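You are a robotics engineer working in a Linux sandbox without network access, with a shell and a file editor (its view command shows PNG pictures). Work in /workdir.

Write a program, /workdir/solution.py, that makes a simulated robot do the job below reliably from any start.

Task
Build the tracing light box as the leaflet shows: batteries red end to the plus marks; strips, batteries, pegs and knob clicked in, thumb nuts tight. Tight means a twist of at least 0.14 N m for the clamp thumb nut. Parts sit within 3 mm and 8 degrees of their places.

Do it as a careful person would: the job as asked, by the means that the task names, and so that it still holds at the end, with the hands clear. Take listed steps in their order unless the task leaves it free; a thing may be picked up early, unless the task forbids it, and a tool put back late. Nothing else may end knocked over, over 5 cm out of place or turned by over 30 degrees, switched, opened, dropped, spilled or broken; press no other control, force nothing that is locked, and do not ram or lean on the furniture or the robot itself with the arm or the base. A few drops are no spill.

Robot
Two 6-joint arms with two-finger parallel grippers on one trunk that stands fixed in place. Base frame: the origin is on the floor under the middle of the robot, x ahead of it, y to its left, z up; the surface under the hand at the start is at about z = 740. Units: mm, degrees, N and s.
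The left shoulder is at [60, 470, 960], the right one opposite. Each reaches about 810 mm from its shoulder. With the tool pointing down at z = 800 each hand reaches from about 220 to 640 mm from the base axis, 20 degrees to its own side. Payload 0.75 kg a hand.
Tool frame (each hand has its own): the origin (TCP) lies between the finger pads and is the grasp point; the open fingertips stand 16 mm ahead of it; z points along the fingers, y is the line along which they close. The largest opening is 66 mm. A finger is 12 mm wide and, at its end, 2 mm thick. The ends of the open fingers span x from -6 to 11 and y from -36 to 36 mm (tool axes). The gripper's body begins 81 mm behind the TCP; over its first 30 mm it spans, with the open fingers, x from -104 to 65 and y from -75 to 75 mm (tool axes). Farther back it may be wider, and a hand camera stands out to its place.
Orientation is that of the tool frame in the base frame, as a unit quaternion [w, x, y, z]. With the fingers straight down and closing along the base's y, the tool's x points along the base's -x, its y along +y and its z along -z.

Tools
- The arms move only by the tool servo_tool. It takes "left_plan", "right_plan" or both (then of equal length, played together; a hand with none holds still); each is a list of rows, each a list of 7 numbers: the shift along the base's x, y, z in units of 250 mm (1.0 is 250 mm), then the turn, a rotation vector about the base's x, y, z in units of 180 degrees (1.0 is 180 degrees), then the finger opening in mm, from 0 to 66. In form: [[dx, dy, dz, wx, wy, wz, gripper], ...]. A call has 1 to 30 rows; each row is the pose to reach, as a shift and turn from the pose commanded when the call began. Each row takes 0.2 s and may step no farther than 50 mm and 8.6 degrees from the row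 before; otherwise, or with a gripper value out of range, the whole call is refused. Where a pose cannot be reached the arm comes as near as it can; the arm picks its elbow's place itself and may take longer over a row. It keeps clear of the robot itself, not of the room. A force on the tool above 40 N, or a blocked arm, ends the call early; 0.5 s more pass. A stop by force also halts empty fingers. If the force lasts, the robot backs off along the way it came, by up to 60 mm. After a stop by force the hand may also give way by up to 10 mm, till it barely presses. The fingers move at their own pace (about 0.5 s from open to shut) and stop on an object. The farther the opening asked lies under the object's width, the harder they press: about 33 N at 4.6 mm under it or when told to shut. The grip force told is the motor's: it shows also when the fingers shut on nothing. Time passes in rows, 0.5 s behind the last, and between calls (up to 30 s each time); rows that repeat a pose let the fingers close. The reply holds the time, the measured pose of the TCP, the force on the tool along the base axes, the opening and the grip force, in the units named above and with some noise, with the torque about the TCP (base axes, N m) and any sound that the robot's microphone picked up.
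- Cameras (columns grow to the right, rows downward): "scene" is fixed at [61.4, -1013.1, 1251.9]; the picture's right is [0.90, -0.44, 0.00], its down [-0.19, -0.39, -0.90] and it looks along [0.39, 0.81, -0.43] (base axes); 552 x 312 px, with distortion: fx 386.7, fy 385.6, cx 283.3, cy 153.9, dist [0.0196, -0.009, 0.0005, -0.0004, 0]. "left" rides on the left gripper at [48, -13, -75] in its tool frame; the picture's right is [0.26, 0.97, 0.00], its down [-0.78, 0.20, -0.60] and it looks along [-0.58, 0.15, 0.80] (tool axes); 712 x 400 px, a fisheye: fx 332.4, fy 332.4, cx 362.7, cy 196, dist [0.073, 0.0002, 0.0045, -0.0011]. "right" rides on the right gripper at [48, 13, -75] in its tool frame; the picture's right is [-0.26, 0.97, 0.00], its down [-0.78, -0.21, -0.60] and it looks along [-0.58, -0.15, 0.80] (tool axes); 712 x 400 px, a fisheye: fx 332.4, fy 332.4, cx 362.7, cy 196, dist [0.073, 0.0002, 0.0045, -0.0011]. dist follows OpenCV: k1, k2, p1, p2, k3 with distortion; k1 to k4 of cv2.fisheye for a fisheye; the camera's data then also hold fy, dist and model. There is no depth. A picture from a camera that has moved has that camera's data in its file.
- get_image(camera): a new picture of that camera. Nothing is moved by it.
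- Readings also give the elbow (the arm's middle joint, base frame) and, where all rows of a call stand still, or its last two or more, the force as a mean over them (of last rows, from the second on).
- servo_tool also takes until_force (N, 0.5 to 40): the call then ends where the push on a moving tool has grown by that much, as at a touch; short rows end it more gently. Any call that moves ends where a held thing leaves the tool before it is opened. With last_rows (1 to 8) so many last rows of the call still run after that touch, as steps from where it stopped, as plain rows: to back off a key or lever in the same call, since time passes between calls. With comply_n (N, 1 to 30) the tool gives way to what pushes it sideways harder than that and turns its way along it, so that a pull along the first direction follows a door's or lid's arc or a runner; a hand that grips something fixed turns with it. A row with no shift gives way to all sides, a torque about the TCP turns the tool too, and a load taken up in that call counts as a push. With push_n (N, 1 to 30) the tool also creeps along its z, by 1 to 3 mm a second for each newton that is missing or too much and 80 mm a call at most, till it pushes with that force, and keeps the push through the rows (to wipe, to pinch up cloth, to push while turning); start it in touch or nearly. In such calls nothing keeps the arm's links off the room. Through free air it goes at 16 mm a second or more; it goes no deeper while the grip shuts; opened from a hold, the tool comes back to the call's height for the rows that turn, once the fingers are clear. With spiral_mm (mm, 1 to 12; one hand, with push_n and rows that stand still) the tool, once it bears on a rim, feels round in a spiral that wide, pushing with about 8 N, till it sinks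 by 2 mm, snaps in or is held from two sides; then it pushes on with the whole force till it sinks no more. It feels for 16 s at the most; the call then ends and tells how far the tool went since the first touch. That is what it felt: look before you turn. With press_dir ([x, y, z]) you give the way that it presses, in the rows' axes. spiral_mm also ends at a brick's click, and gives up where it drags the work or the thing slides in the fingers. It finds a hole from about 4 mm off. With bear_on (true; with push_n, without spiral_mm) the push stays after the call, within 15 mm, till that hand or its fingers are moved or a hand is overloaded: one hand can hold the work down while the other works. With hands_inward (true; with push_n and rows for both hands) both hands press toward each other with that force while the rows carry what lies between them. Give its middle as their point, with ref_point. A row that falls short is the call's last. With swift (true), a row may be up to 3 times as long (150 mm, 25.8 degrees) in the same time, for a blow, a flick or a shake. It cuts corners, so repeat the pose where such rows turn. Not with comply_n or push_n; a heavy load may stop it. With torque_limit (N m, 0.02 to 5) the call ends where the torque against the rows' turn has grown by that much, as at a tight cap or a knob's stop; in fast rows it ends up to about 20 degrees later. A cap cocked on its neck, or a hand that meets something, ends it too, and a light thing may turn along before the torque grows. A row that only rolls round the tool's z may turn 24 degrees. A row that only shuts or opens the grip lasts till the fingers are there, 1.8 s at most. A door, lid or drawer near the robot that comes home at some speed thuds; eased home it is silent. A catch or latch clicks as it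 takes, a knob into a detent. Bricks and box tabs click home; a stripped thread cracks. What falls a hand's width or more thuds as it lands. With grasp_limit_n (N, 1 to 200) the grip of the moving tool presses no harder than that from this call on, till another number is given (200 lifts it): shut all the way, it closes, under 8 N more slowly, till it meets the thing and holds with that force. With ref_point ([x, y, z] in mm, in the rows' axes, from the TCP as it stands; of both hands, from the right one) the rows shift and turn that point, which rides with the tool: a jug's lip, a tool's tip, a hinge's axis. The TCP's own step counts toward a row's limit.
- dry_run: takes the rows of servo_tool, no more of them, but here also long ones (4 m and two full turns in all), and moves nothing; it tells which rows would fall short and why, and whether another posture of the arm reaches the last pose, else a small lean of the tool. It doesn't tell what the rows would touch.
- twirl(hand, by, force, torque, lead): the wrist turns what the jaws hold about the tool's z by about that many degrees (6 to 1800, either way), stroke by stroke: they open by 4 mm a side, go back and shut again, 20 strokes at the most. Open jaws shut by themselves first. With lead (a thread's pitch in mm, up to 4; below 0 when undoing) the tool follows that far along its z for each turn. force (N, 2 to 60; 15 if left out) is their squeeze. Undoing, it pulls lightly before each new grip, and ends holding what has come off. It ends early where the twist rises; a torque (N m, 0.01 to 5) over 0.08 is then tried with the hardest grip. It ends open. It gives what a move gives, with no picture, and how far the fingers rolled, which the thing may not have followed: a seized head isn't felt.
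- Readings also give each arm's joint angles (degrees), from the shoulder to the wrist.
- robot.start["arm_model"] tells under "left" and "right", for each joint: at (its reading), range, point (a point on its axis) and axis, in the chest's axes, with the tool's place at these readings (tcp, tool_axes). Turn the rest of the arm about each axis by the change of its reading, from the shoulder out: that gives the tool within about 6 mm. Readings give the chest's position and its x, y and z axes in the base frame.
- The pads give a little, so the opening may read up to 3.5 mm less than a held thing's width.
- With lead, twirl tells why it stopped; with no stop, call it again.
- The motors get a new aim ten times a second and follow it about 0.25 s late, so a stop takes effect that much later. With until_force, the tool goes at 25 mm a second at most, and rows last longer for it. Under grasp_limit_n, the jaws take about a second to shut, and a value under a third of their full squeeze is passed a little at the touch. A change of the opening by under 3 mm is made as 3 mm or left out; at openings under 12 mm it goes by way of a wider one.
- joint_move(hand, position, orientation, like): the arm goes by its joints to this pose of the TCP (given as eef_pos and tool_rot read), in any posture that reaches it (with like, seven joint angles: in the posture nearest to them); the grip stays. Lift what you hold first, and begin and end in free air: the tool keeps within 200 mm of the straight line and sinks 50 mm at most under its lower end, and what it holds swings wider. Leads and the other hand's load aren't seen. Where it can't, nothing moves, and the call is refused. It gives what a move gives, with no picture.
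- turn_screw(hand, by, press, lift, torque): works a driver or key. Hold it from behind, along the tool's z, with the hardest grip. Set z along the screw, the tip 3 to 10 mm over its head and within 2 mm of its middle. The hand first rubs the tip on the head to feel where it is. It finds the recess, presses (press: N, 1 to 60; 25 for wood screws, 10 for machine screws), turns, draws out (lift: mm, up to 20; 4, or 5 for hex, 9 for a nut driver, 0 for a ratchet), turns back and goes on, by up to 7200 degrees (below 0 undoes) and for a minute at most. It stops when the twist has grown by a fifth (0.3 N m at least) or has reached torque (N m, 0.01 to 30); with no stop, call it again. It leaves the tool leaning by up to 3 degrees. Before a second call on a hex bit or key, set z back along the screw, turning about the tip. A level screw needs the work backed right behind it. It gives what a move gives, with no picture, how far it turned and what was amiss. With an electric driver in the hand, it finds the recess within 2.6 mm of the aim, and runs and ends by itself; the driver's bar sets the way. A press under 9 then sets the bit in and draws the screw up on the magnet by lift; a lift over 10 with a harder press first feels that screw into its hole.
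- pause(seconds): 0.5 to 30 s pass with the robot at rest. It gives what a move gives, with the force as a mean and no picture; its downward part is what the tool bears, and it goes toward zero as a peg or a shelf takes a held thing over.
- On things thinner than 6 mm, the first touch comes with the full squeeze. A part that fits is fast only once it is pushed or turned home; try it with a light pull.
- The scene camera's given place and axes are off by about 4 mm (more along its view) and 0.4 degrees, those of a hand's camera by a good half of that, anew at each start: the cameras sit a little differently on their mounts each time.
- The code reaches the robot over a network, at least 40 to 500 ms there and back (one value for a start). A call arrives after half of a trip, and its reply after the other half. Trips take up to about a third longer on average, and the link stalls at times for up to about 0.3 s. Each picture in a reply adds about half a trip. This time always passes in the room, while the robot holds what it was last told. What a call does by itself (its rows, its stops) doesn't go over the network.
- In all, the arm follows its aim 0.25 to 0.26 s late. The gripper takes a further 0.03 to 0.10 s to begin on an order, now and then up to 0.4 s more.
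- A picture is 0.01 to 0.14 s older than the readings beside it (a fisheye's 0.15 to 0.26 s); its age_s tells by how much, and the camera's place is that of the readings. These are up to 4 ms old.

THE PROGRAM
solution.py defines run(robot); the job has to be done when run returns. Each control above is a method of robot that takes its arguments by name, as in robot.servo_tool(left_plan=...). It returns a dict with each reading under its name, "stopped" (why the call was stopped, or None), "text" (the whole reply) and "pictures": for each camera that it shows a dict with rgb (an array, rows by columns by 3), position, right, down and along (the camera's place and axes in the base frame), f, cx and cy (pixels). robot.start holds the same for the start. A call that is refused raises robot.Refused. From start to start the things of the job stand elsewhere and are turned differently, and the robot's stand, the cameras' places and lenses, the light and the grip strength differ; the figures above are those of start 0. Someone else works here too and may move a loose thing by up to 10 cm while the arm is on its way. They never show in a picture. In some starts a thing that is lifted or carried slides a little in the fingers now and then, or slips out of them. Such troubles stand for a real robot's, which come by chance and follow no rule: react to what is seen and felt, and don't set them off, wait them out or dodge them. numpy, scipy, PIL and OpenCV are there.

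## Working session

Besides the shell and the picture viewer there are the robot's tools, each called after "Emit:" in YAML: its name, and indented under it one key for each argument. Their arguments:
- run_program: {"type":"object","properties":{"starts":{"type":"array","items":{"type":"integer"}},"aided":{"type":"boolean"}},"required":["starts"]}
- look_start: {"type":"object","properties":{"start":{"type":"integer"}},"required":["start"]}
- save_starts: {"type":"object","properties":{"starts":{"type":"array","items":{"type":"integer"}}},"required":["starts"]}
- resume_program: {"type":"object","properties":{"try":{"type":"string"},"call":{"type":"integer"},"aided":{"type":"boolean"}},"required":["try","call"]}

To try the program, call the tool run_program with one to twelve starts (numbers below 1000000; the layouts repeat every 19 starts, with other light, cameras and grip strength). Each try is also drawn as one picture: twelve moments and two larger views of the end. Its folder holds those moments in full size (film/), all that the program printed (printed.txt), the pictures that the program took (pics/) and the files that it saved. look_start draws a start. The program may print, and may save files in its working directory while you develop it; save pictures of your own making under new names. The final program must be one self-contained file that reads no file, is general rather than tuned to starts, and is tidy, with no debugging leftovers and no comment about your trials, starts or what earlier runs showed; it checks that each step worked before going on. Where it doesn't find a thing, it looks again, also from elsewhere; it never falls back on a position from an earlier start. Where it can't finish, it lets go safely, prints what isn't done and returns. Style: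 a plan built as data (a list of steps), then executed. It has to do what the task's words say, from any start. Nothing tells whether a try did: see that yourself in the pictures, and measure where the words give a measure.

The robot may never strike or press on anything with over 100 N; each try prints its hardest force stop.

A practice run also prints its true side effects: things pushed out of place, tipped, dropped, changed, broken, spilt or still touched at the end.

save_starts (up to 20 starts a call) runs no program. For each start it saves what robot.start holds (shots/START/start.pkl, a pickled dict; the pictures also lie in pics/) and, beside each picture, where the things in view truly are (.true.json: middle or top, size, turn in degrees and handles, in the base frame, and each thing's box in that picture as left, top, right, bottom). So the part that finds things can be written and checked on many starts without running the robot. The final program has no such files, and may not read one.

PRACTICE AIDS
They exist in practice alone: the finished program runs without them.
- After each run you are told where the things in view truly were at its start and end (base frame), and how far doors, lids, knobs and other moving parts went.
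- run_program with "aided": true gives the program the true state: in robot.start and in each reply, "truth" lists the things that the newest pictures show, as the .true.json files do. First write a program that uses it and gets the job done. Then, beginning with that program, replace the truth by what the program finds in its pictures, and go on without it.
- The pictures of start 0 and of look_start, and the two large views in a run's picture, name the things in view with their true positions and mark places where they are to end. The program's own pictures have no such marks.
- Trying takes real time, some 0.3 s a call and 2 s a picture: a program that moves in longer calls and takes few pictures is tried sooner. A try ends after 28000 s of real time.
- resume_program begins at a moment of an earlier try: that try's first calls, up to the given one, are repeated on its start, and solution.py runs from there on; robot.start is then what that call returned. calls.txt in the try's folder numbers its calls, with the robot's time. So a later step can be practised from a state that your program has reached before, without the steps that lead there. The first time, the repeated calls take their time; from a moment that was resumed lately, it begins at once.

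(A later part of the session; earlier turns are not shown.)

```bash
cd /workdir && wc -l src/*.py && cat build.py && cat src/a_base.py src/b_shape.py src/c_arm.py
```

```text
    93 src/a_base.py
   136 src/b_shape.py
   113 src/c_arm.py
   209 src/d_see.py
   140 src/e_things.py
   124 src/f_rig.py
   181 src/g_arm.py
   333 src/i_find.py
   313 src/j_plan.py
   195 src/k_world.py
   287 src/l_hands.py
   147 src/m_seat.py
   183 src/n_nuts.py
    66 src/p_plan.py
  2520 total
import glob,sys,re
def source(strip=False):
    s='\n\n'.join(open(f).read().rstrip()+'\n' for f in sorted(glob.glob('/workdir/src/*.py')))
    return re.sub(r'(?m)^ *trace\(.*\n','',s) if strip else s
if __name__=='__main__':
    # build.py final | build.py LAST [RUN STEP]
    a=sys.argv[1:]
    if a[0]=='final': s=source(True)
    else:
        s=source()+f'\n\nSTEPS={[k for p in a[0].split(",") for k in range(int(p.split("-")[0]),int(p.split("-")[-1])+1)]}\nRESUME={(a[1],int(a[2])) if len(a)>2 else None}\n'+open('/workdir/dev/trace.py').read()
        if len(a)>2:
            import pickle; print('resume at call',pickle.load(open(f'/workdir/runs/{a[1]}/ck{a[2]}.pkl','rb'))['n'])
    open('/workdir/solution.py','w').write(s)
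    compile(s,'solution.py','exec')
import itertools
from copy import copy
from dataclasses import dataclass, field, replace
from functools import cache

import cv2
import numpy as np
from scipy import ndimage
from scipy.spatial import ConvexHull
from scipy.spatial.transform import Rotation

# ----------------------------------------------------------------------------------------------
# Rigid motions (4 x 4 matrices; mm and degrees)
# ----------------------------------------------------------------------------------------------

X, Y, Z = np.eye(3)


class Trouble(Exception):
    """A step did not work out."""


def norm(v):
    return float(np.linalg.norm(v))


def ramp(value, zero, one):
    return np.clip((value - zero) / (one - zero), 0, 1)


def unit(v):
    v = np.asarray(v, float)
    return v / np.maximum(np.linalg.norm(v, axis=-1, keepdims=True), 1e-12)


def rot(axis, degrees):
    return turn_matrix(unit(axis) * degrees)


def turn_matrix(vector):
    return cv2.Rodrigues(np.radians(np.asarray(vector, float)))[0]


def turn_vector(matrix):
    return np.degrees(Rotation.from_matrix(matrix[:3, :3]).as_rotvec())


def pose(place=(0, 0, 0), axes=np.eye(3)):
    T = np.eye(4)
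    T[:3, :3], T[:3, 3] = axes, place
    return T


def inv(T):
    return pose(-T[:3, :3].T @ T[:3, 3], T[:3, :3].T)


def apply(T, points):
    return np.asarray(points, float) @ T[:3, :3].T + T[:3, 3]


def moved(T, step):
    """T shifted by step[:3] and turned about its own origin by step[3:], in the outer axes."""
    return pose(T[:3, 3] + step[:3], turn_matrix(step[3:]) @ T[:3, :3])


def shifted(T, shift):
    return pose(shift) @ T


def swung(T, centre, degrees):
    """T turned about the vertical through a point."""
    return pose(centre, rot(Z, degrees)) @ pose(-centre) @ T


def gap(A, B):
    """The step that takes A to B."""
    return np.r_[B[:3, 3] - A[:3, 3], turn_vector(B[:3, :3] @ A[:3, :3].T)]


def angle(a, b):
    return float(np.degrees(np.arccos(np.clip(unit(a) @ unit(b), -1, 1))))


def heading(v):
    return float(np.degrees(np.arctan2(v[1], v[0])))


def frame(z, x):
    """Axes with the given z, and with x as near to the given one as can be."""
    z = unit(z)
    y = unit(np.cross(z, x))
    return np.column_stack([np.cross(y, z), y, z])
# ----------------------------------------------------------------------------------------------
# Shapes made of blocks and rods
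# ----------------------------------------------------------------------------------------------

COLOURS = dict(mat=(95, 145, 120), wood=(225, 175, 115), table=(240, 215, 165), white=(240, 240, 238),
               black=(48, 48, 52), steel=(165, 160, 155), brass=(185, 155, 50), blue=(60, 100, 200),
               red=(185, 35, 35), orange=(230, 120, 50), grey=(130, 130, 136), led=(240, 220, 70),
               hole=(14, 14, 14), alloy=(205, 207, 210))
PAINT = {name: i for i, name in enumerate(COLOURS)}
PALETTE = np.array(list(COLOURS.values()), float)


def block(xs, ys, zs, paint, axes=np.eye(3)):
    ends = np.array([xs, ys, zs], float)
    return False, ends.mean(1), np.abs(ends[:, 1] - ends[:, 0]) / 2, axes, PAINT[paint]


def rod(x, y, zs, radius, paint):
    return True, np.array([x, y, np.mean(zs)]), np.array([radius, radius, abs(zs[1] - zs[0]) / 2]), np.eye(3), PAINT[paint]


def span(middle, width):
    return middle - width / 2, middle + width / 2


class Shape:
    """Solids in a frame of their own, with points on their edges and on their skin."""

    def __init__(self, solids, step=1.5):
        self.solids = solids
        self.round, self.middle, self.half, self.axes, self.paint = (np.array(a) for a in zip(*solids))
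        marks = []
        for k, (is_round, _, half, _, _) in enumerate(solids):
            if is_round:
                a = np.linspace(0, 2 * np.pi, max(12, int(2 * np.pi * half[0] / min(step, 1.0))), endpoint=False)
                for end in (-1, 1):
                    marks += [(k, np.cos(t), np.sin(t), end, -np.sin(t), np.cos(t), 0) for t in a]
                continue
            for i in np.flatnonzero(half > 0.7):
                count = int(np.clip(2 * half[i] / step, 1, 260))
                for s, t in itertools.product((-1, 1), repeat=2):
                    marks += [(k, *np.roll([u, s, t], i), *np.eye(3)[i])
                              for u in (np.arange(count) + 0.5) / count * 2 - 1]
        self.marks = np.array(marks)
        rims = self.marks[self.round[self.marks[:, 0].astype(int)]]
        marks = np.vstack([self.marks] + [rims * (1, 1, 1, f, 1, 1, 1) for f in (0.2, 0.6)])
        skin = self.points(marks[:, 0].astype(int), marks[:, 1:4])
        self.low, self.high = skin.min(0), skin.max(0)
        self.size = float(np.linalg.norm(skin, axis=1).max())
        self.skin = skin[np.unique(np.round(skin / max(2.5, self.size / 20)), axis=0, return_index=True)[1]]

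    def edges(self, eye):
        """Solid, scaled place and direction of points on the edges and outlines seen from eye."""
        marks = [self.marks]
        for k in np.flatnonzero(self.round & (self.half[:, 2] > 1.2)):
            e = (eye - self.middle[k]) @ self.axes[k]
            if np.hypot(e[0], e[1]) > 1.2 * self.half[k, 0]:
                spread = np.arccos(self.half[k, 0] / np.hypot(e[0], e[1]))
                count = int(2 * self.half[k, 2])
                for a in np.arctan2(e[1], e[0]) + np.array([-spread, spread]):
                    marks.append([(k, np.cos(a), np.sin(a), u, 0, 0, 1)
                                  for u in (np.arange(count) + 0.5) / count * 2 - 1])
        marks = np.vstack(marks)
        k = marks[:, 0].astype(int)
        return k, marks[:, 1:4], np.einsum("nij,nj->ni", self.axes[k], marks[:, 4:])

    def points(self, k, scaled):
        return self.middle[k] + np.einsum("nij,nj->ni", self.axes[k], scaled * self.half[k])


def joined(bodies):
    """One shape of several at their poses."""
    return Shape([(is_round, apply(T, middle), half, T[:3, :3] @ axes, paint)
                  for shape, T in bodies for is_round, middle, half, axes, paint in shape.solids])


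class Scene:
    """Shapes at their poses, for rays and distances."""

    def __init__(self, bodies):
        self.first = np.cumsum([0] + [len(shape.round) for shape, _ in bodies])
        self.body = np.repeat(np.arange(len(bodies)), np.diff(self.first))
        self.round = np.concatenate([shape.round for shape, _ in bodies])
        self.half = np.concatenate([shape.half for shape, _ in bodies])
        self.paint = np.concatenate([shape.paint for shape, _ in bodies])
        self.middle = np.concatenate([apply(T, shape.middle) for shape, T in bodies])
        self.axes = np.concatenate([T[:3, :3] @ shape.axes for shape, T in bodies])
        self.radius = np.linalg.norm(self.half, axis=1)
        self.extent = np.einsum("kij,kj->ki", np.abs(self.axes), self.half)

    def cast(self, eye, rays):
        """Depth, solid (-1 for none) and surface normal where the rays first hit."""
        to = self.middle - eye
        ray, k = np.nonzero((to * to).sum(1) - (rays @ to.T) ** 2 < self.radius ** 2)
        o = np.einsum("ki,kij->kj", -to, self.axes)[k]
        d = np.einsum("ni,nij->nj", rays[ray], self.axes[k]) + 1e-12
        t = np.stack([(-self.half[k] - o) / d, (self.half[k] - o) / d])
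        near, far = t.min(0), t.max(0)
        is_round = self.round[k]
        a, b = (d[:, :2] ** 2).sum(1), (o[:, :2] * d[:, :2]).sum(1)
        root = b * b - a * ((o[:, :2] ** 2).sum(1) - self.half[k, 0] ** 2)
        near[is_round, 0] = np.where(root > 0, (-b - np.sqrt(np.abs(root))) / a, np.inf)[is_round]
        far[is_round, 0] = ((-b + np.sqrt(np.abs(root))) / a)[is_round]
        near[is_round, 1], far[is_round, 1] = -np.inf, np.inf
        enter = near.max(1)
        hits = np.flatnonzero((enter < far.min(1)) & (enter > 0))
        hits = hits[np.argsort(-enter[hits])]
        face = near[hits].argmax(1)
        local = -np.sign(d[hits]) * np.eye(3)[face]
        wall = is_round[hits] & (face == 0)
        local[wall] = unit((o + d * np.minimum(enter, 1e6)[:, None])[hits][wall] * (1, 1, 0))
        depth, solid, normal = np.full(len(rays), 1e6), np.full(len(rays), -1), np.tile(Z, (len(rays), 1))
        depth[ray[hits]], solid[ray[hits]] = enter[hits], k[hits]
        normal[ray[hits]] = np.einsum("nij,nj->ni", self.axes[k[hits]], local)
        return depth, solid, normal

    def looks(self, solid, normal):
        """The colours expected of those hits."""
        paint = np.where(solid < 0, PAINT["table"], self.paint[solid])
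        return paint, PALETTE[paint] * (0.72 + 0.28 * np.maximum(normal[:, 2:], -0.5))

    def distance(self, points, within=25.0):
        """Each point's distance to the nearest solid (negative inside), capped at within."""
        low, high = self.middle - self.extent - within, self.middle + self.extent + within
        near = np.flatnonzero(((low < points.max(0)) & (high > points.min(0))).all(1))
        boxed = [(points[:, axis, None] > low[near, axis]) & (points[:, axis, None] < high[near, axis]) for axis in range(3)]
        i, k = np.nonzero(boxed[0] & boxed[1] & boxed[2])
        k = near[k]
        local = np.einsum("ni,nij->nj", points[i] - self.middle[k], self.axes[k])
        out = np.abs(local) - self.half[k]
        is_round = self.round[k]
        out[is_round, 0] = (np.hypot(local[:, 0], local[:, 1]) - self.half[k, 0])[is_round]
        out[is_round, 1] = -1e3
        result = np.full(len(points), within)
        np.minimum.at(result, i, np.linalg.norm(np.maximum(out, 0), axis=1) + np.minimum(out.max(1), 0))
        return result
# ----------------------------------------------------------------------------------------------
# The arms and the grippers
# ----------------------------------------------------------------------------------------------

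SIDE = dict(left=-1, right=1)
UPPER_ARM, FOREARM, WRIST_TO_TCP = np.array([59.55, 0, 300]), 300.0, 199.8
JOINT_LOW = np.array([-175, -104, 11.3, -175, -105, -175])
JOINT_HIGH = np.array([175, 70, 152, 175, 126, 175])
TRUNK = Shape([block((-100, 170), (-800, 800), (500, 950), "black")], 100)
DOWN = np.diag([-1.0, 1.0, -1.0])
TIP = np.array([3.8, 0, 16])
CAMERA_PLACE, CAMERA_VIEW = np.array([48, 0, -75.4]), np.array([-0.585, 0, 0.811])
FINGER_EDGES = np.array([[(-1.0, 0, 16), (-21, 5.44, -40)], [(-1, 0, 15.75), (8, 0.15, 16.2)],
                         [(8.58, 2.1, 16), (17.94, 21.47, -30)]])


def shoulder(side):
    return np.array([60.0, -470.0 * SIDE[side], 960.0])


def links(side, joints):
    """Tool pose, elbow, wrist and the six joint axes for these joint angles."""
    s = SIDE[side]
    waist = rot(Z, s * joints[0])
    upper = waist @ rot(Y, joints[1])
    fore = upper @ rot(Y, joints[2])
    rolled = fore @ rot(Z, s * joints[3])
    tool = rolled @ rot(Y, joints[4]) @ rot(Z, s * joints[5])
    elbow = shoulder(side) + upper @ UPPER_ARM
    wrist = elbow + FOREARM * fore[:, 2]
    axes = np.array([s * Z, waist[:, 1], waist[:, 1], s * fore[:, 2], rolled[:, 1], s * tool[:, 2]])
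    return pose(wrist + WRIST_TO_TCP * tool[:, 2], tool), elbow, wrist, axes


def jacobian(side, joints):
    """The tool's step (mm, degrees) for one degree of each joint."""
    tool, elbow, wrist, axes = links(side, joints)
    pivots = np.array([shoulder(side), shoulder(side), elbow, wrist, wrist, wrist])
    return np.vstack([np.radians(np.cross(axes, tool[:3, 3] - pivots)).T, axes.T])


def postures(side, tools):
    """For tool poses: the joint angles with the elbow up, and the distance from the shoulder to the wrist."""
    s, upper = SIDE[side], norm(UPPER_ARM)
    w = tools[..., :3, 3] - WRIST_TO_TCP * tools[..., :3, 2] - shoulder(side)
    stretch = np.linalg.norm(w, axis=-1)
    bend = np.arccos(np.clip((stretch ** 2 - upper ** 2 - FOREARM ** 2) / (2 * upper * FOREARM), -1, 1))
    waist, crank = np.arctan2(w[..., 1], w[..., 0]), np.arctan2(UPPER_ARM[0], UPPER_ARM[2])
    lean = np.arctan2(np.hypot(w[..., 0], w[..., 1]), w[..., 2]) - np.arctan2(FOREARM * np.sin(bend), upper + FOREARM * np.cos(bend))
    cw, sw, cl, sl = (f(a)[..., None] for a in (waist, lean + bend) for f in (np.cos, np.sin))
    ahead, across, up = cw * tools[..., 0, :3] + sw * tools[..., 1, :3], cw * tools[..., 1, :3] - sw * tools[..., 0, :3], tools[..., 2, :3]
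    under, along = cl * ahead - sl * up, sl * ahead + cl * up
    return np.degrees(np.stack([s * waist, lean - crank, bend + crank, s * np.arctan2(across[..., 2], under[..., 2]),
                                np.arccos(np.clip(along[..., 2], -1, 1)), s * np.arctan2(along[..., 1], -along[..., 0])], -1)), stretch


def camera_mount(side):
    s = SIDE[side]
    axes = np.array([[-0.256 * s, -0.7756, -0.577], [0.9667, -0.2052 * s, -0.153 * s], [0, -0.597, 0.8022]])
    u, _, v = np.linalg.svd(axes)
    return pose((48, 12.7 * s, -75.4), u @ v)


def finger_rings(depths):
    """The corners of the finger on the tool's +y side, when shut, at these distances behind its tip."""
    d = np.asarray(depths, float)[:, None]
    back, front, inner, outer = -1 - 0.357 * d, 8.6 + 0.205 * d, 0.097 * d, np.minimum(2.1 + 0.42 * d, 25.5)
    return np.stack([np.c_[x, y, 16 - d] for x, y in ((back, inner), (front, inner), (front, outer), (back, outer))], 1)


def knuckle():
    a = np.radians(np.arange(-90, 91, 15))
    return np.array([(x, y, z) for x, z in zip(19.5 + 11 * np.cos(a), -52 + 11 * np.sin(a)) for y in (6, 12, 19, 25.5)])


def both_fingers(points, opening):
    one = points.reshape(-1, 3) + (0, opening / 2, 0)
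    return one, one * (1, -1, 1)


def finger_mask(picture, mount, opening):
    """Where the picture is free of the hand's own fingers."""
    base = np.array([(x, y, z) for x in np.linspace(-25, 22, 9) for y in (6, 17, 29) for z in (-50, -60, -68, -75)])
    mask = np.zeros(picture.rgb.shape[:2], np.uint8)
    for piece in (finger_rings(np.linspace(0, 30, 6)), finger_rings(np.linspace(30, 66, 6)), knuckle(), base):
        for points in both_fingers(piece, opening):
            cv2.fillConvexPoly(mask, cv2.convexHull(np.round(picture.pixel(apply(inv(mount), points))).astype(np.int32)), 1)
    return cv2.dilate(mask, np.ones((7, 7), np.uint8)) == 0


def skin(xs, ys, zs, step=9.0):
    axes = [np.linspace(a, b, int(abs(b - a) / step) + 2) for a, b in (xs, ys, zs)]
    return np.array([p for p in itertools.product(*axes) if any(v in ends for v, ends in zip(p, (xs, ys, zs)))])


def _finger_skin():
    rings = finger_rings([0, 2, 4, 6.5, 9, 12, 16, 21, 27, 34, 42, 51, 60, 70])
    sides = [rings + (np.roll(rings, -1, 1) - rings) * u for u in (0, 0.25, 0.5, 0.75)]
    return np.vstack([np.reshape(sides, (-1, 3)), knuckle()[::3]])


FINGER_SKIN = _finger_skin()
BODY_SKIN = np.vstack([skin((-32, 24), (-75, 75), (-81, -115)), skin((-28, 28), (-26, 26), (-115, -215), 16),
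                       skin((-104, -50), (-24, 24), (-105, -155), 12), skin((42, 65), (-24, 24), (-73, -97))])
BODY_CORNERS = BODY_SKIN[ConvexHull(BODY_SKIN).vertices]
BODY_MARGIN = 4.0


def hand_room(scene, tool, opening, within=25.0):
    """How near the gripper comes to the scene at a tool pose; its body counts as a little larger."""
    fingers = np.vstack(both_fingers(FINGER_SKIN, opening))
    return min(scene.distance(apply(tool, fingers), within).min(),
               scene.distance(apply(tool, BODY_SKIN), within + BODY_MARGIN).min() - BODY_MARGIN)
```

```bash
cd /workdir && cat src/l_hands.py
```

```text
# ----------------------------------------------------------------------------------------------
# Taking, carrying and putting down
# ----------------------------------------------------------------------------------------------

def turned_spread(axes, deviations):
    """The covariance of a step whose deviations are given along these axes."""
    both = np.kron(np.eye(2), axes[:3, :3])
    return both @ np.diag(np.square(deviations)) @ both.T


def nearest_twin(kind, T, like):
    return max(twins(kind, T), key=lambda twin: np.trace(twin[:3, :3].T @ like[:3, :3]))


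def finger_tools(point):
    """Tool poses in which the lowest edge of the shut fingers' end lies on a point."""
    turns = [rot(Z, azimuth) @ rot(Y, -tilt) @ DOWN @ rot(Z, roll) for tilt, azimuth, roll
             in itertools.product(np.arange(0, 58, 4), np.arange(0, 360, 10), (0, 90, 180, 270))]
    return np.array([pose(point - axes @ (TIP - (4.8, 2.1, 0) * np.clip(axes[2] / 0.1, -1, 1)), axes) for axes in turns])


class Hands(Bench):

    def refit(self, thing, pictures):
        """Fits a loose part afresh in close pictures, in whichever way it lies; tells whether it is there."""
        views, kind = [(picture, [(BOARD, HERE)] + self.bodies(thing)) for picture in pictures], thing.kind
        flat = on_flat_ground(kind, thing.pose)
        spread = lying_spread(2.5, 0.6 if flat else 2.5, 1.5 if flat else 5, 3 if kind.shape.size > 20 else 8)
        guess = settled(kind, thing.pose) if flat and askew(kind, thing.pose) < 15 else thing.pose
        fit = fit_part(kind, views, guess, spread, (16, 7, 3))
        accounts = [(worth_of(kind, fit, views) + 0.03, fit)]
        if len(kind.rests) > 1 and (kind.shape.size < 20 or accounts[0][0] < 1.25 or kind.pitch and marked(kind, fit.pose, views) < 0.3):
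            points = apply(fit.pose, kind.shape.skin)
            spot = np.r_[(points.min(0) + points.max(0))[:2] / 2, level(fit.pose[:3, 3]) if flat else points[:, 2].min()]
            accounts += identify(kind, spot, heading(fit.pose[:, 0]), views)
        thing.worth, fit = best_of(accounts)
        thing.ambiguous = any(worth > thing.worth - 0.06 and angle(other.pose[:3, 2], fit.pose[:3, 2]) > 35 for worth, other in accounts)
        thing.ambiguous |= kind.pitch > 0 and marked(kind, fit.pose, views) < 0.3
        if thing.worth > 0.7:
            thing.pose = nearest_twin(kind, fit.pose, thing.pose)
        trace("refit", thing, pictures[-1])
        return thing.worth > 0.7

    def refit_held(self, arm):
        """Looks how the part sits in the fingers, and gives its pose."""
        picture = self.look(arm)
        tool = picture.pose @ inv(self.calibration.mount(arm.side))
        views, kind = [(picture, [(BOARD, HERE)] + self.bodies(arm.held))], arm.held.kind
        fit = fit_body(views, kind.shape, tool @ arm.hold, turned_spread(tool, (1.2, 0.3, 1.2, 0.4, 3, 0.6)), (14, 6, 3), None, 40)
        slid = fit_part(kind, views, tool @ arm.hold, turned_spread(tool, (4, 0.5, 4, 1, 10, 1.5)), (30, 12, 5, 3))
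        if slid.match > fit.match + 0.08 or kind.pitch and slid.match > 0.3 and led_slip(kind, fit.pose, views):
            fit = slid
        trace("held", arm, fit, picture, fit is slid)
        if fit.match > 0.25:
            arm.hold = inv(tool) @ fit.pose
        return tool @ arm.hold

    def reach_for(self, arm, tool, jaws=None):
        joints = arm.solve(tool, 0)
        if joints is None:
            raise Trouble("a place is out of reach")
        if not (self.travel(arm, joints, jaws) or self.travel(arm, joints, jaws)):
            raise Trouble("the way is blocked")

    def over(self, arm, tool):
        """The lowest pose over a grip at which the hand has room to open wide."""
        scene = Scene(self.surroundings())
        poses = [shifted(tool, height * way_out(tool)) for height in HOVER + np.arange(0, 50, 7)]
        return max(poses, key=lambda T: (arm.solve(T, 0) is not None, hand_room(scene, T, OPEN, 7)))

    def relocate(self, thing, pictures, within):
        """Looks for a part near where it was, however it may lie now; tells whether it is there."""
        allowed = self.free_cells() & (np.linalg.norm(MAP - thing.pose[:2, 3], axis=2) < within)
        found = search({thing.name: 1}, pictures, [(BOARD, HERE)] + self.bodies(thing), self.heights, allowed)
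        if found:
            thing.pose = found[0].pose
        trace("relocate", thing, pictures[-1], bool(found))
        return bool(found) and self.refit(thing, pictures)

    def sight(self, thing, arm):
        """Makes sure of how a part lies that the arm's camera faces; in doubt it looks from other sides too."""
        pictures = [self.look(arm)]
        there = self.refit(thing, pictures) or self.relocate(thing, pictures, 130)
        for swing, tilt in SIDE_VIEWS:
            if there and thing.worth > 1.0 and not thing.ambiguous:
                break
            joints = self.viewpoint(arm, thing.pose[:3, 3], 150 if there else 230, swing, tilt)
            if joints is not None:
                self.travel(arm, joints, OPEN)
                pictures.append(self.look(arm))
                there = self.refit(thing, pictures) or self.relocate(thing, pictures, 130)
        if not there:
            self.things.remove(thing)
            self.duds.append(thing)
            raise Trouble(f"the {thing.name} is not where it was")

    def take(self, thing, move):
        """Takes a part as planned, unless a close look shows that it lies otherwise; tells which."""
        arm, planned = move.arm, thing.pose
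        aim = inv(planned) @ move.start @ move.grip
        self.make_way(arm)
        self.reach_for(arm, self.over(arm, planned @ aim), OPEN)
        self.sight(thing, arm)
        tool, change = thing.pose @ aim, gap(planned, thing.pose)
        if norm(change[:3]) > 6 or norm(change[3:]) > 10 or arm.solve(tool, 1) is None:
            return False
        if norm(arm.miss(self.over(arm, tool))) > 15:
            self.reach_for(arm, self.over(arm, tool), OPEN)
        self.last_move = move
        for _ in range(3):
            arm.glide(shifted(tool, 12 * way_out(tool)), 10, move.jaws[0])
            arm.glide(tool, 6)
            if norm(arm.miss(tool)) > 1.8:
                arm.glide(tool, 6)
            if norm(arm.miss(tool)) < 2.6:
                break
        trace("miss", arm.miss(tool))
        arm.set_jaws(0)
        squared, lying = tool @ inv(move.grip), nearest_twin(thing.kind, thing.pose, move.start)
        twist = norm(gap(squared, lying)[3:])
        if not move.width - 4.5 < arm.opening < move.width + 2 + 0.15 * twist:
            arm.set_jaws(max(move.jaws[0], arm.opening + 5))
            thing.setbacks += 1
            raise Trouble(f"the fingers missed the {thing.name}")
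        jammed = np.clip((arm.opening - move.width + 0.5) / 0.2 / twist, 0, 1) if twist > 8 else 0
        arm.held, arm.hold = thing, inv(arm.tool) @ moved(squared, jammed * gap(squared, lying))
        arm.hold[1, 3] = inv(move.grip)[1, 3]
        arm.glide(shifted(arm.tool, 25 * Z), 10)
        return True

    def let_go(self, arm, jaws):
        """Opens the fingers and draws them up off the part."""
        arm.relax()
        if arm.held:
            arm.held.pose, arm.held = arm.tool @ arm.hold, None
        arm.set_jaws(jaws)
        self.withdraw(arm)

    def withdraw(self, arm):
        for by in (14, 9, 4):
            if arm.solve(shifted(arm.tool, by * way_out(arm.tool)), -3) is not None:
                arm.glide(shifted(arm.tool, by * way_out(arm.tool)), 7)
                break
        scene, steps = Scene(self.surroundings()), [self.raised(arm, arm.exact_joints(), rise - by) for rise in range(30, 80, 8)]
        arm.follow(arm.sweep([max(steps, key=lambda joints: hand_room(scene, arm.tool_at(joints), OPEN, 5))], 8))
        arm.set_jaws(OPEN)

    def lay(self, move):
        """Lays the held part down on the mat, so that it comes to lie as planned."""
        arm, thing = move.arm, move.arm.held
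        self.reach_for(arm, shifted(move.end @ move.grip, 20 * Z))
        self.refit_held(arm)
        tool = move.end @ inv(arm.hold)
        if abs(gap(tool, move.end @ move.grip)[5]) > 12 or np.isinf(ease(arm, tool[None], move.width, 1)[0]):
            axes = (move.end @ move.grip @ arm.hold)[:3, :3]
            tool = set_down(thing.kind, move.end[:3, 3], axes) @ inv(arm.hold)
        tool[2, 3] += max(0.4 - floor_room(tool, move.width), 0)
        arm.glide(shifted(tool, -0.8 * Z), 6)
        arm.held, thing.pose, thing.laid = None, move.lying, thing.laid + [move.lying]
        arm.set_jaws(move.jaws[1])
        if move.leaning:
            arm.glide(shifted(arm.tool, 16 * unit(-tool[:3, 2] * (1, 1, 0.3))), 3)
        self.withdraw(arm)
        self.sight(thing, arm)

    def fetch(self, thing, target):
        """Takes a part so that it can be brought to its place, laying it down on the way if need be."""
        laid = drags = 0
        for _ in range(10):
            move = next_move(self.arms.values(), thing, target, self.surroundings(thing), laid < 2)
            trace("move", thing, move)
            if (move is None or move.cost - move.onward > 7 or thing.setbacks) and drags < 2 and self.drag_clear(thing):
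                drags += 1
            elif move is None:
                if not self.unblock(thing):
                    break
            elif self.take(thing, move):
                if move.lying is None:
                    return move
                self.lay(move)
                laid += 1
        thing.setbacks += 1
        raise Trouble(f"the {thing.name} cannot be taken")

    def move_aside(self, thing):
        """Lays a part on a free spot of the mat; tells whether there is a way to."""
        for _ in range(3):
            move = detour(self.arms.values(), thing, [], self.surroundings(thing))
            trace("move", thing, move)
            if move is None:
                return False
            if self.take(thing, move):
                self.lay(move)
                return True
        return False

    def drag_clear(self, thing):
        """Drags a part away from what it lies against, the shut fingers on top of it; tells whether there is a way to."""
        others = self.surroundings(thing)
        standing, outline = Scene([(FITTINGS, HERE)] + others[2:]), apply(thing.pose, thing.shape.skin)

        def room(shift):
            return standing.distance(outline + shift, 16).min()
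        shifts = [length * rot(Z, a) @ X for length in (14, 22, 30) for a in range(0, 360, 15)]
        shifts = [shift for shift in shifts if (level(outline + 1.3 * shift) == level(outline)).all()
                  and min(room(u * shift) for u in (0.1, 0.25, 0.5, 0.75)) > min(room(0), 1) - 0.5]
        shift = max(shifts, key=room, default=np.zeros(3))
        if room(shift) < room(0) + 4 or room(0) > 10:
            return False
        point = np.r_[thing.pose[:2, 3], outline[:, 2].max()]
        arm, tool = best_tool(self.arms.values(), finger_tools(point), 0, others + [(shape, shifted(T, -shift)) for shape, T in others], shift)
        self.make_way(arm)
        self.reach_for(arm, shifted(tool, 20 * Z), 0)
        self.look(arm)
        arm.glide(shifted(tool, 5 * Z), 5)
        arm.glide(shifted(tool, -1.5 * Z), 3)
        path = arm.leeway(np.array([shifted(tool, u * shift) for u in np.r_[0, 0, 0, eased(12), 1, 1]]))[0]
        arm.send(np.array(arm.leading(path, arm.joints)[0]) + arm.bend(path[-1], -5 * Z, apply(tool, TIP) + shift))
        trace("drag", arm, shifted(tool, shift), 5)
        self.let_go(arm, 0)
        thing.pose = shifted(thing.pose, shift)
        self.sight(thing, arm)
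        return True

    def unblock(self, thing):
        """Takes away a loose part that lies close beside this one; tells whether there was one."""
        outline = apply(thing.pose, thing.shape.skin)
        gaps = {other: Scene([(other.shape, other.pose)]).distance(outline, 30).min()
                for other in self.things if other is not thing and not other.built_in and other.shape.size < 60}
        return any(self.move_aside(other) for other in sorted(gaps, key=gaps.get) if gaps[other] < 22)

    def put_aside(self, arm):
        """Lays the held part on a free spot of the mat, as it is held or with the hand more upright."""
        thing, others = arm.held, self.surroundings(arm.held)
        self.travel(arm, self.raised(arm, arm.exact_joints(), 25))
        held, standing = self.refit_held(arm), [(FITTINGS, HERE)] + others[2:]
        scene, ahead = Scene(standing), arm.tool[:3, 2]
        ways = list(itertools.product(np.arange(0, tilt_of(arm.tool) + 1, 20), free_spots(standing), np.arange(0, 360, 20)))
        poses = np.array([set_down(thing.kind, spot, rot(Z, turn) @ rot(np.cross(Z, ahead), raised) @ held[:3, :3]) for raised, spot, turn in ways])
        costs = np.array([way[0] / 4 + 10 * ramp(scene.distance(apply(T, thing.shape.skin[::3]), 15).min(), 15, 0) for way, T in zip(ways, poses)])
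        tools = poses @ inv(arm.hold)
        tools[:, 2, 3] += np.maximum(1.5 - floor_room(tools, arm.opening + 12), 0)
        tool = best_tool([arm], tools, arm.opening + 12, others, 20 * Z, costs + tools[:, 2, 3] / 5)[1]
        self.reach_for(arm, shifted(tool, 20 * Z))
        arm.glide(tool, 6)
        self.let_go(arm, arm.opening + 12)

    def recover(self, thing):
        """Frees the hands after a trouble, and looks where the part has got to."""
        for arm in self.arms.values():
            if arm.held and arm.opening > EMPTY:
                self.put_aside(arm)
            elif arm.held:
                below = (arm.tool @ arm.hold)[:3, 3]
                arm.held.pose = shifted(set_down(arm.held.kind, below, arm.held.kind.rests[0][0]), self.ground(below) * Z)
                arm.held = None
            if arm.jaws < OPEN:
                self.let_go(arm, arm.jaws or (arm.opening + 7) * (arm.opening > EMPTY))
        self.calibration.board_moved(1.5, 0.3)
        if thing in self.things:
            point = thing.pose[:3, 3]
            for arm in sorted(self.arms.values(), key=lambda arm: -arm.leeway(pose(point, DOWN))[1]):
                joints = self.viewpoint(arm, point, 190)
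                if joints is not None:
                    self.make_way(arm)
                    self.travel(arm, joints, OPEN)
                    return self.sight(thing, arm)

    def choose(self, name, target):
        """The loose part of a kind that is best taken next; if none is known, it is looked for."""
        for round_trip in (SECOND_SURVEY, SURVEY, None):
            self.duds += [thing for thing in self.things if thing.setbacks > 2 and not thing.built_in]
            self.things = [thing for thing in self.things if thing not in self.duds]
            loose = [thing for thing in self.things if thing.name == name and not thing.built_in]
            if loose or round_trip is None:
                break
            self.take_stock(self.survey(round_trip))
            trace("stock", self)
        if not loose:
            raise Trouble(f"no {name} can be found")

        def effort(thing):
            others = self.surroundings(thing)
            move = direct_move([goal(arm, name, target, others) for arm in self.arms.values()], name, thing.pose, others)
            return (move.cost if move else 20) + 6 * ramp(thing.worth, 1.1, 0.6) + 25 * thing.setbacks - 20 * (thing is self.begun)
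        self.begun = loose[0] if len(loose) == 1 else min(loose, key=effort)
        return self.begun
```

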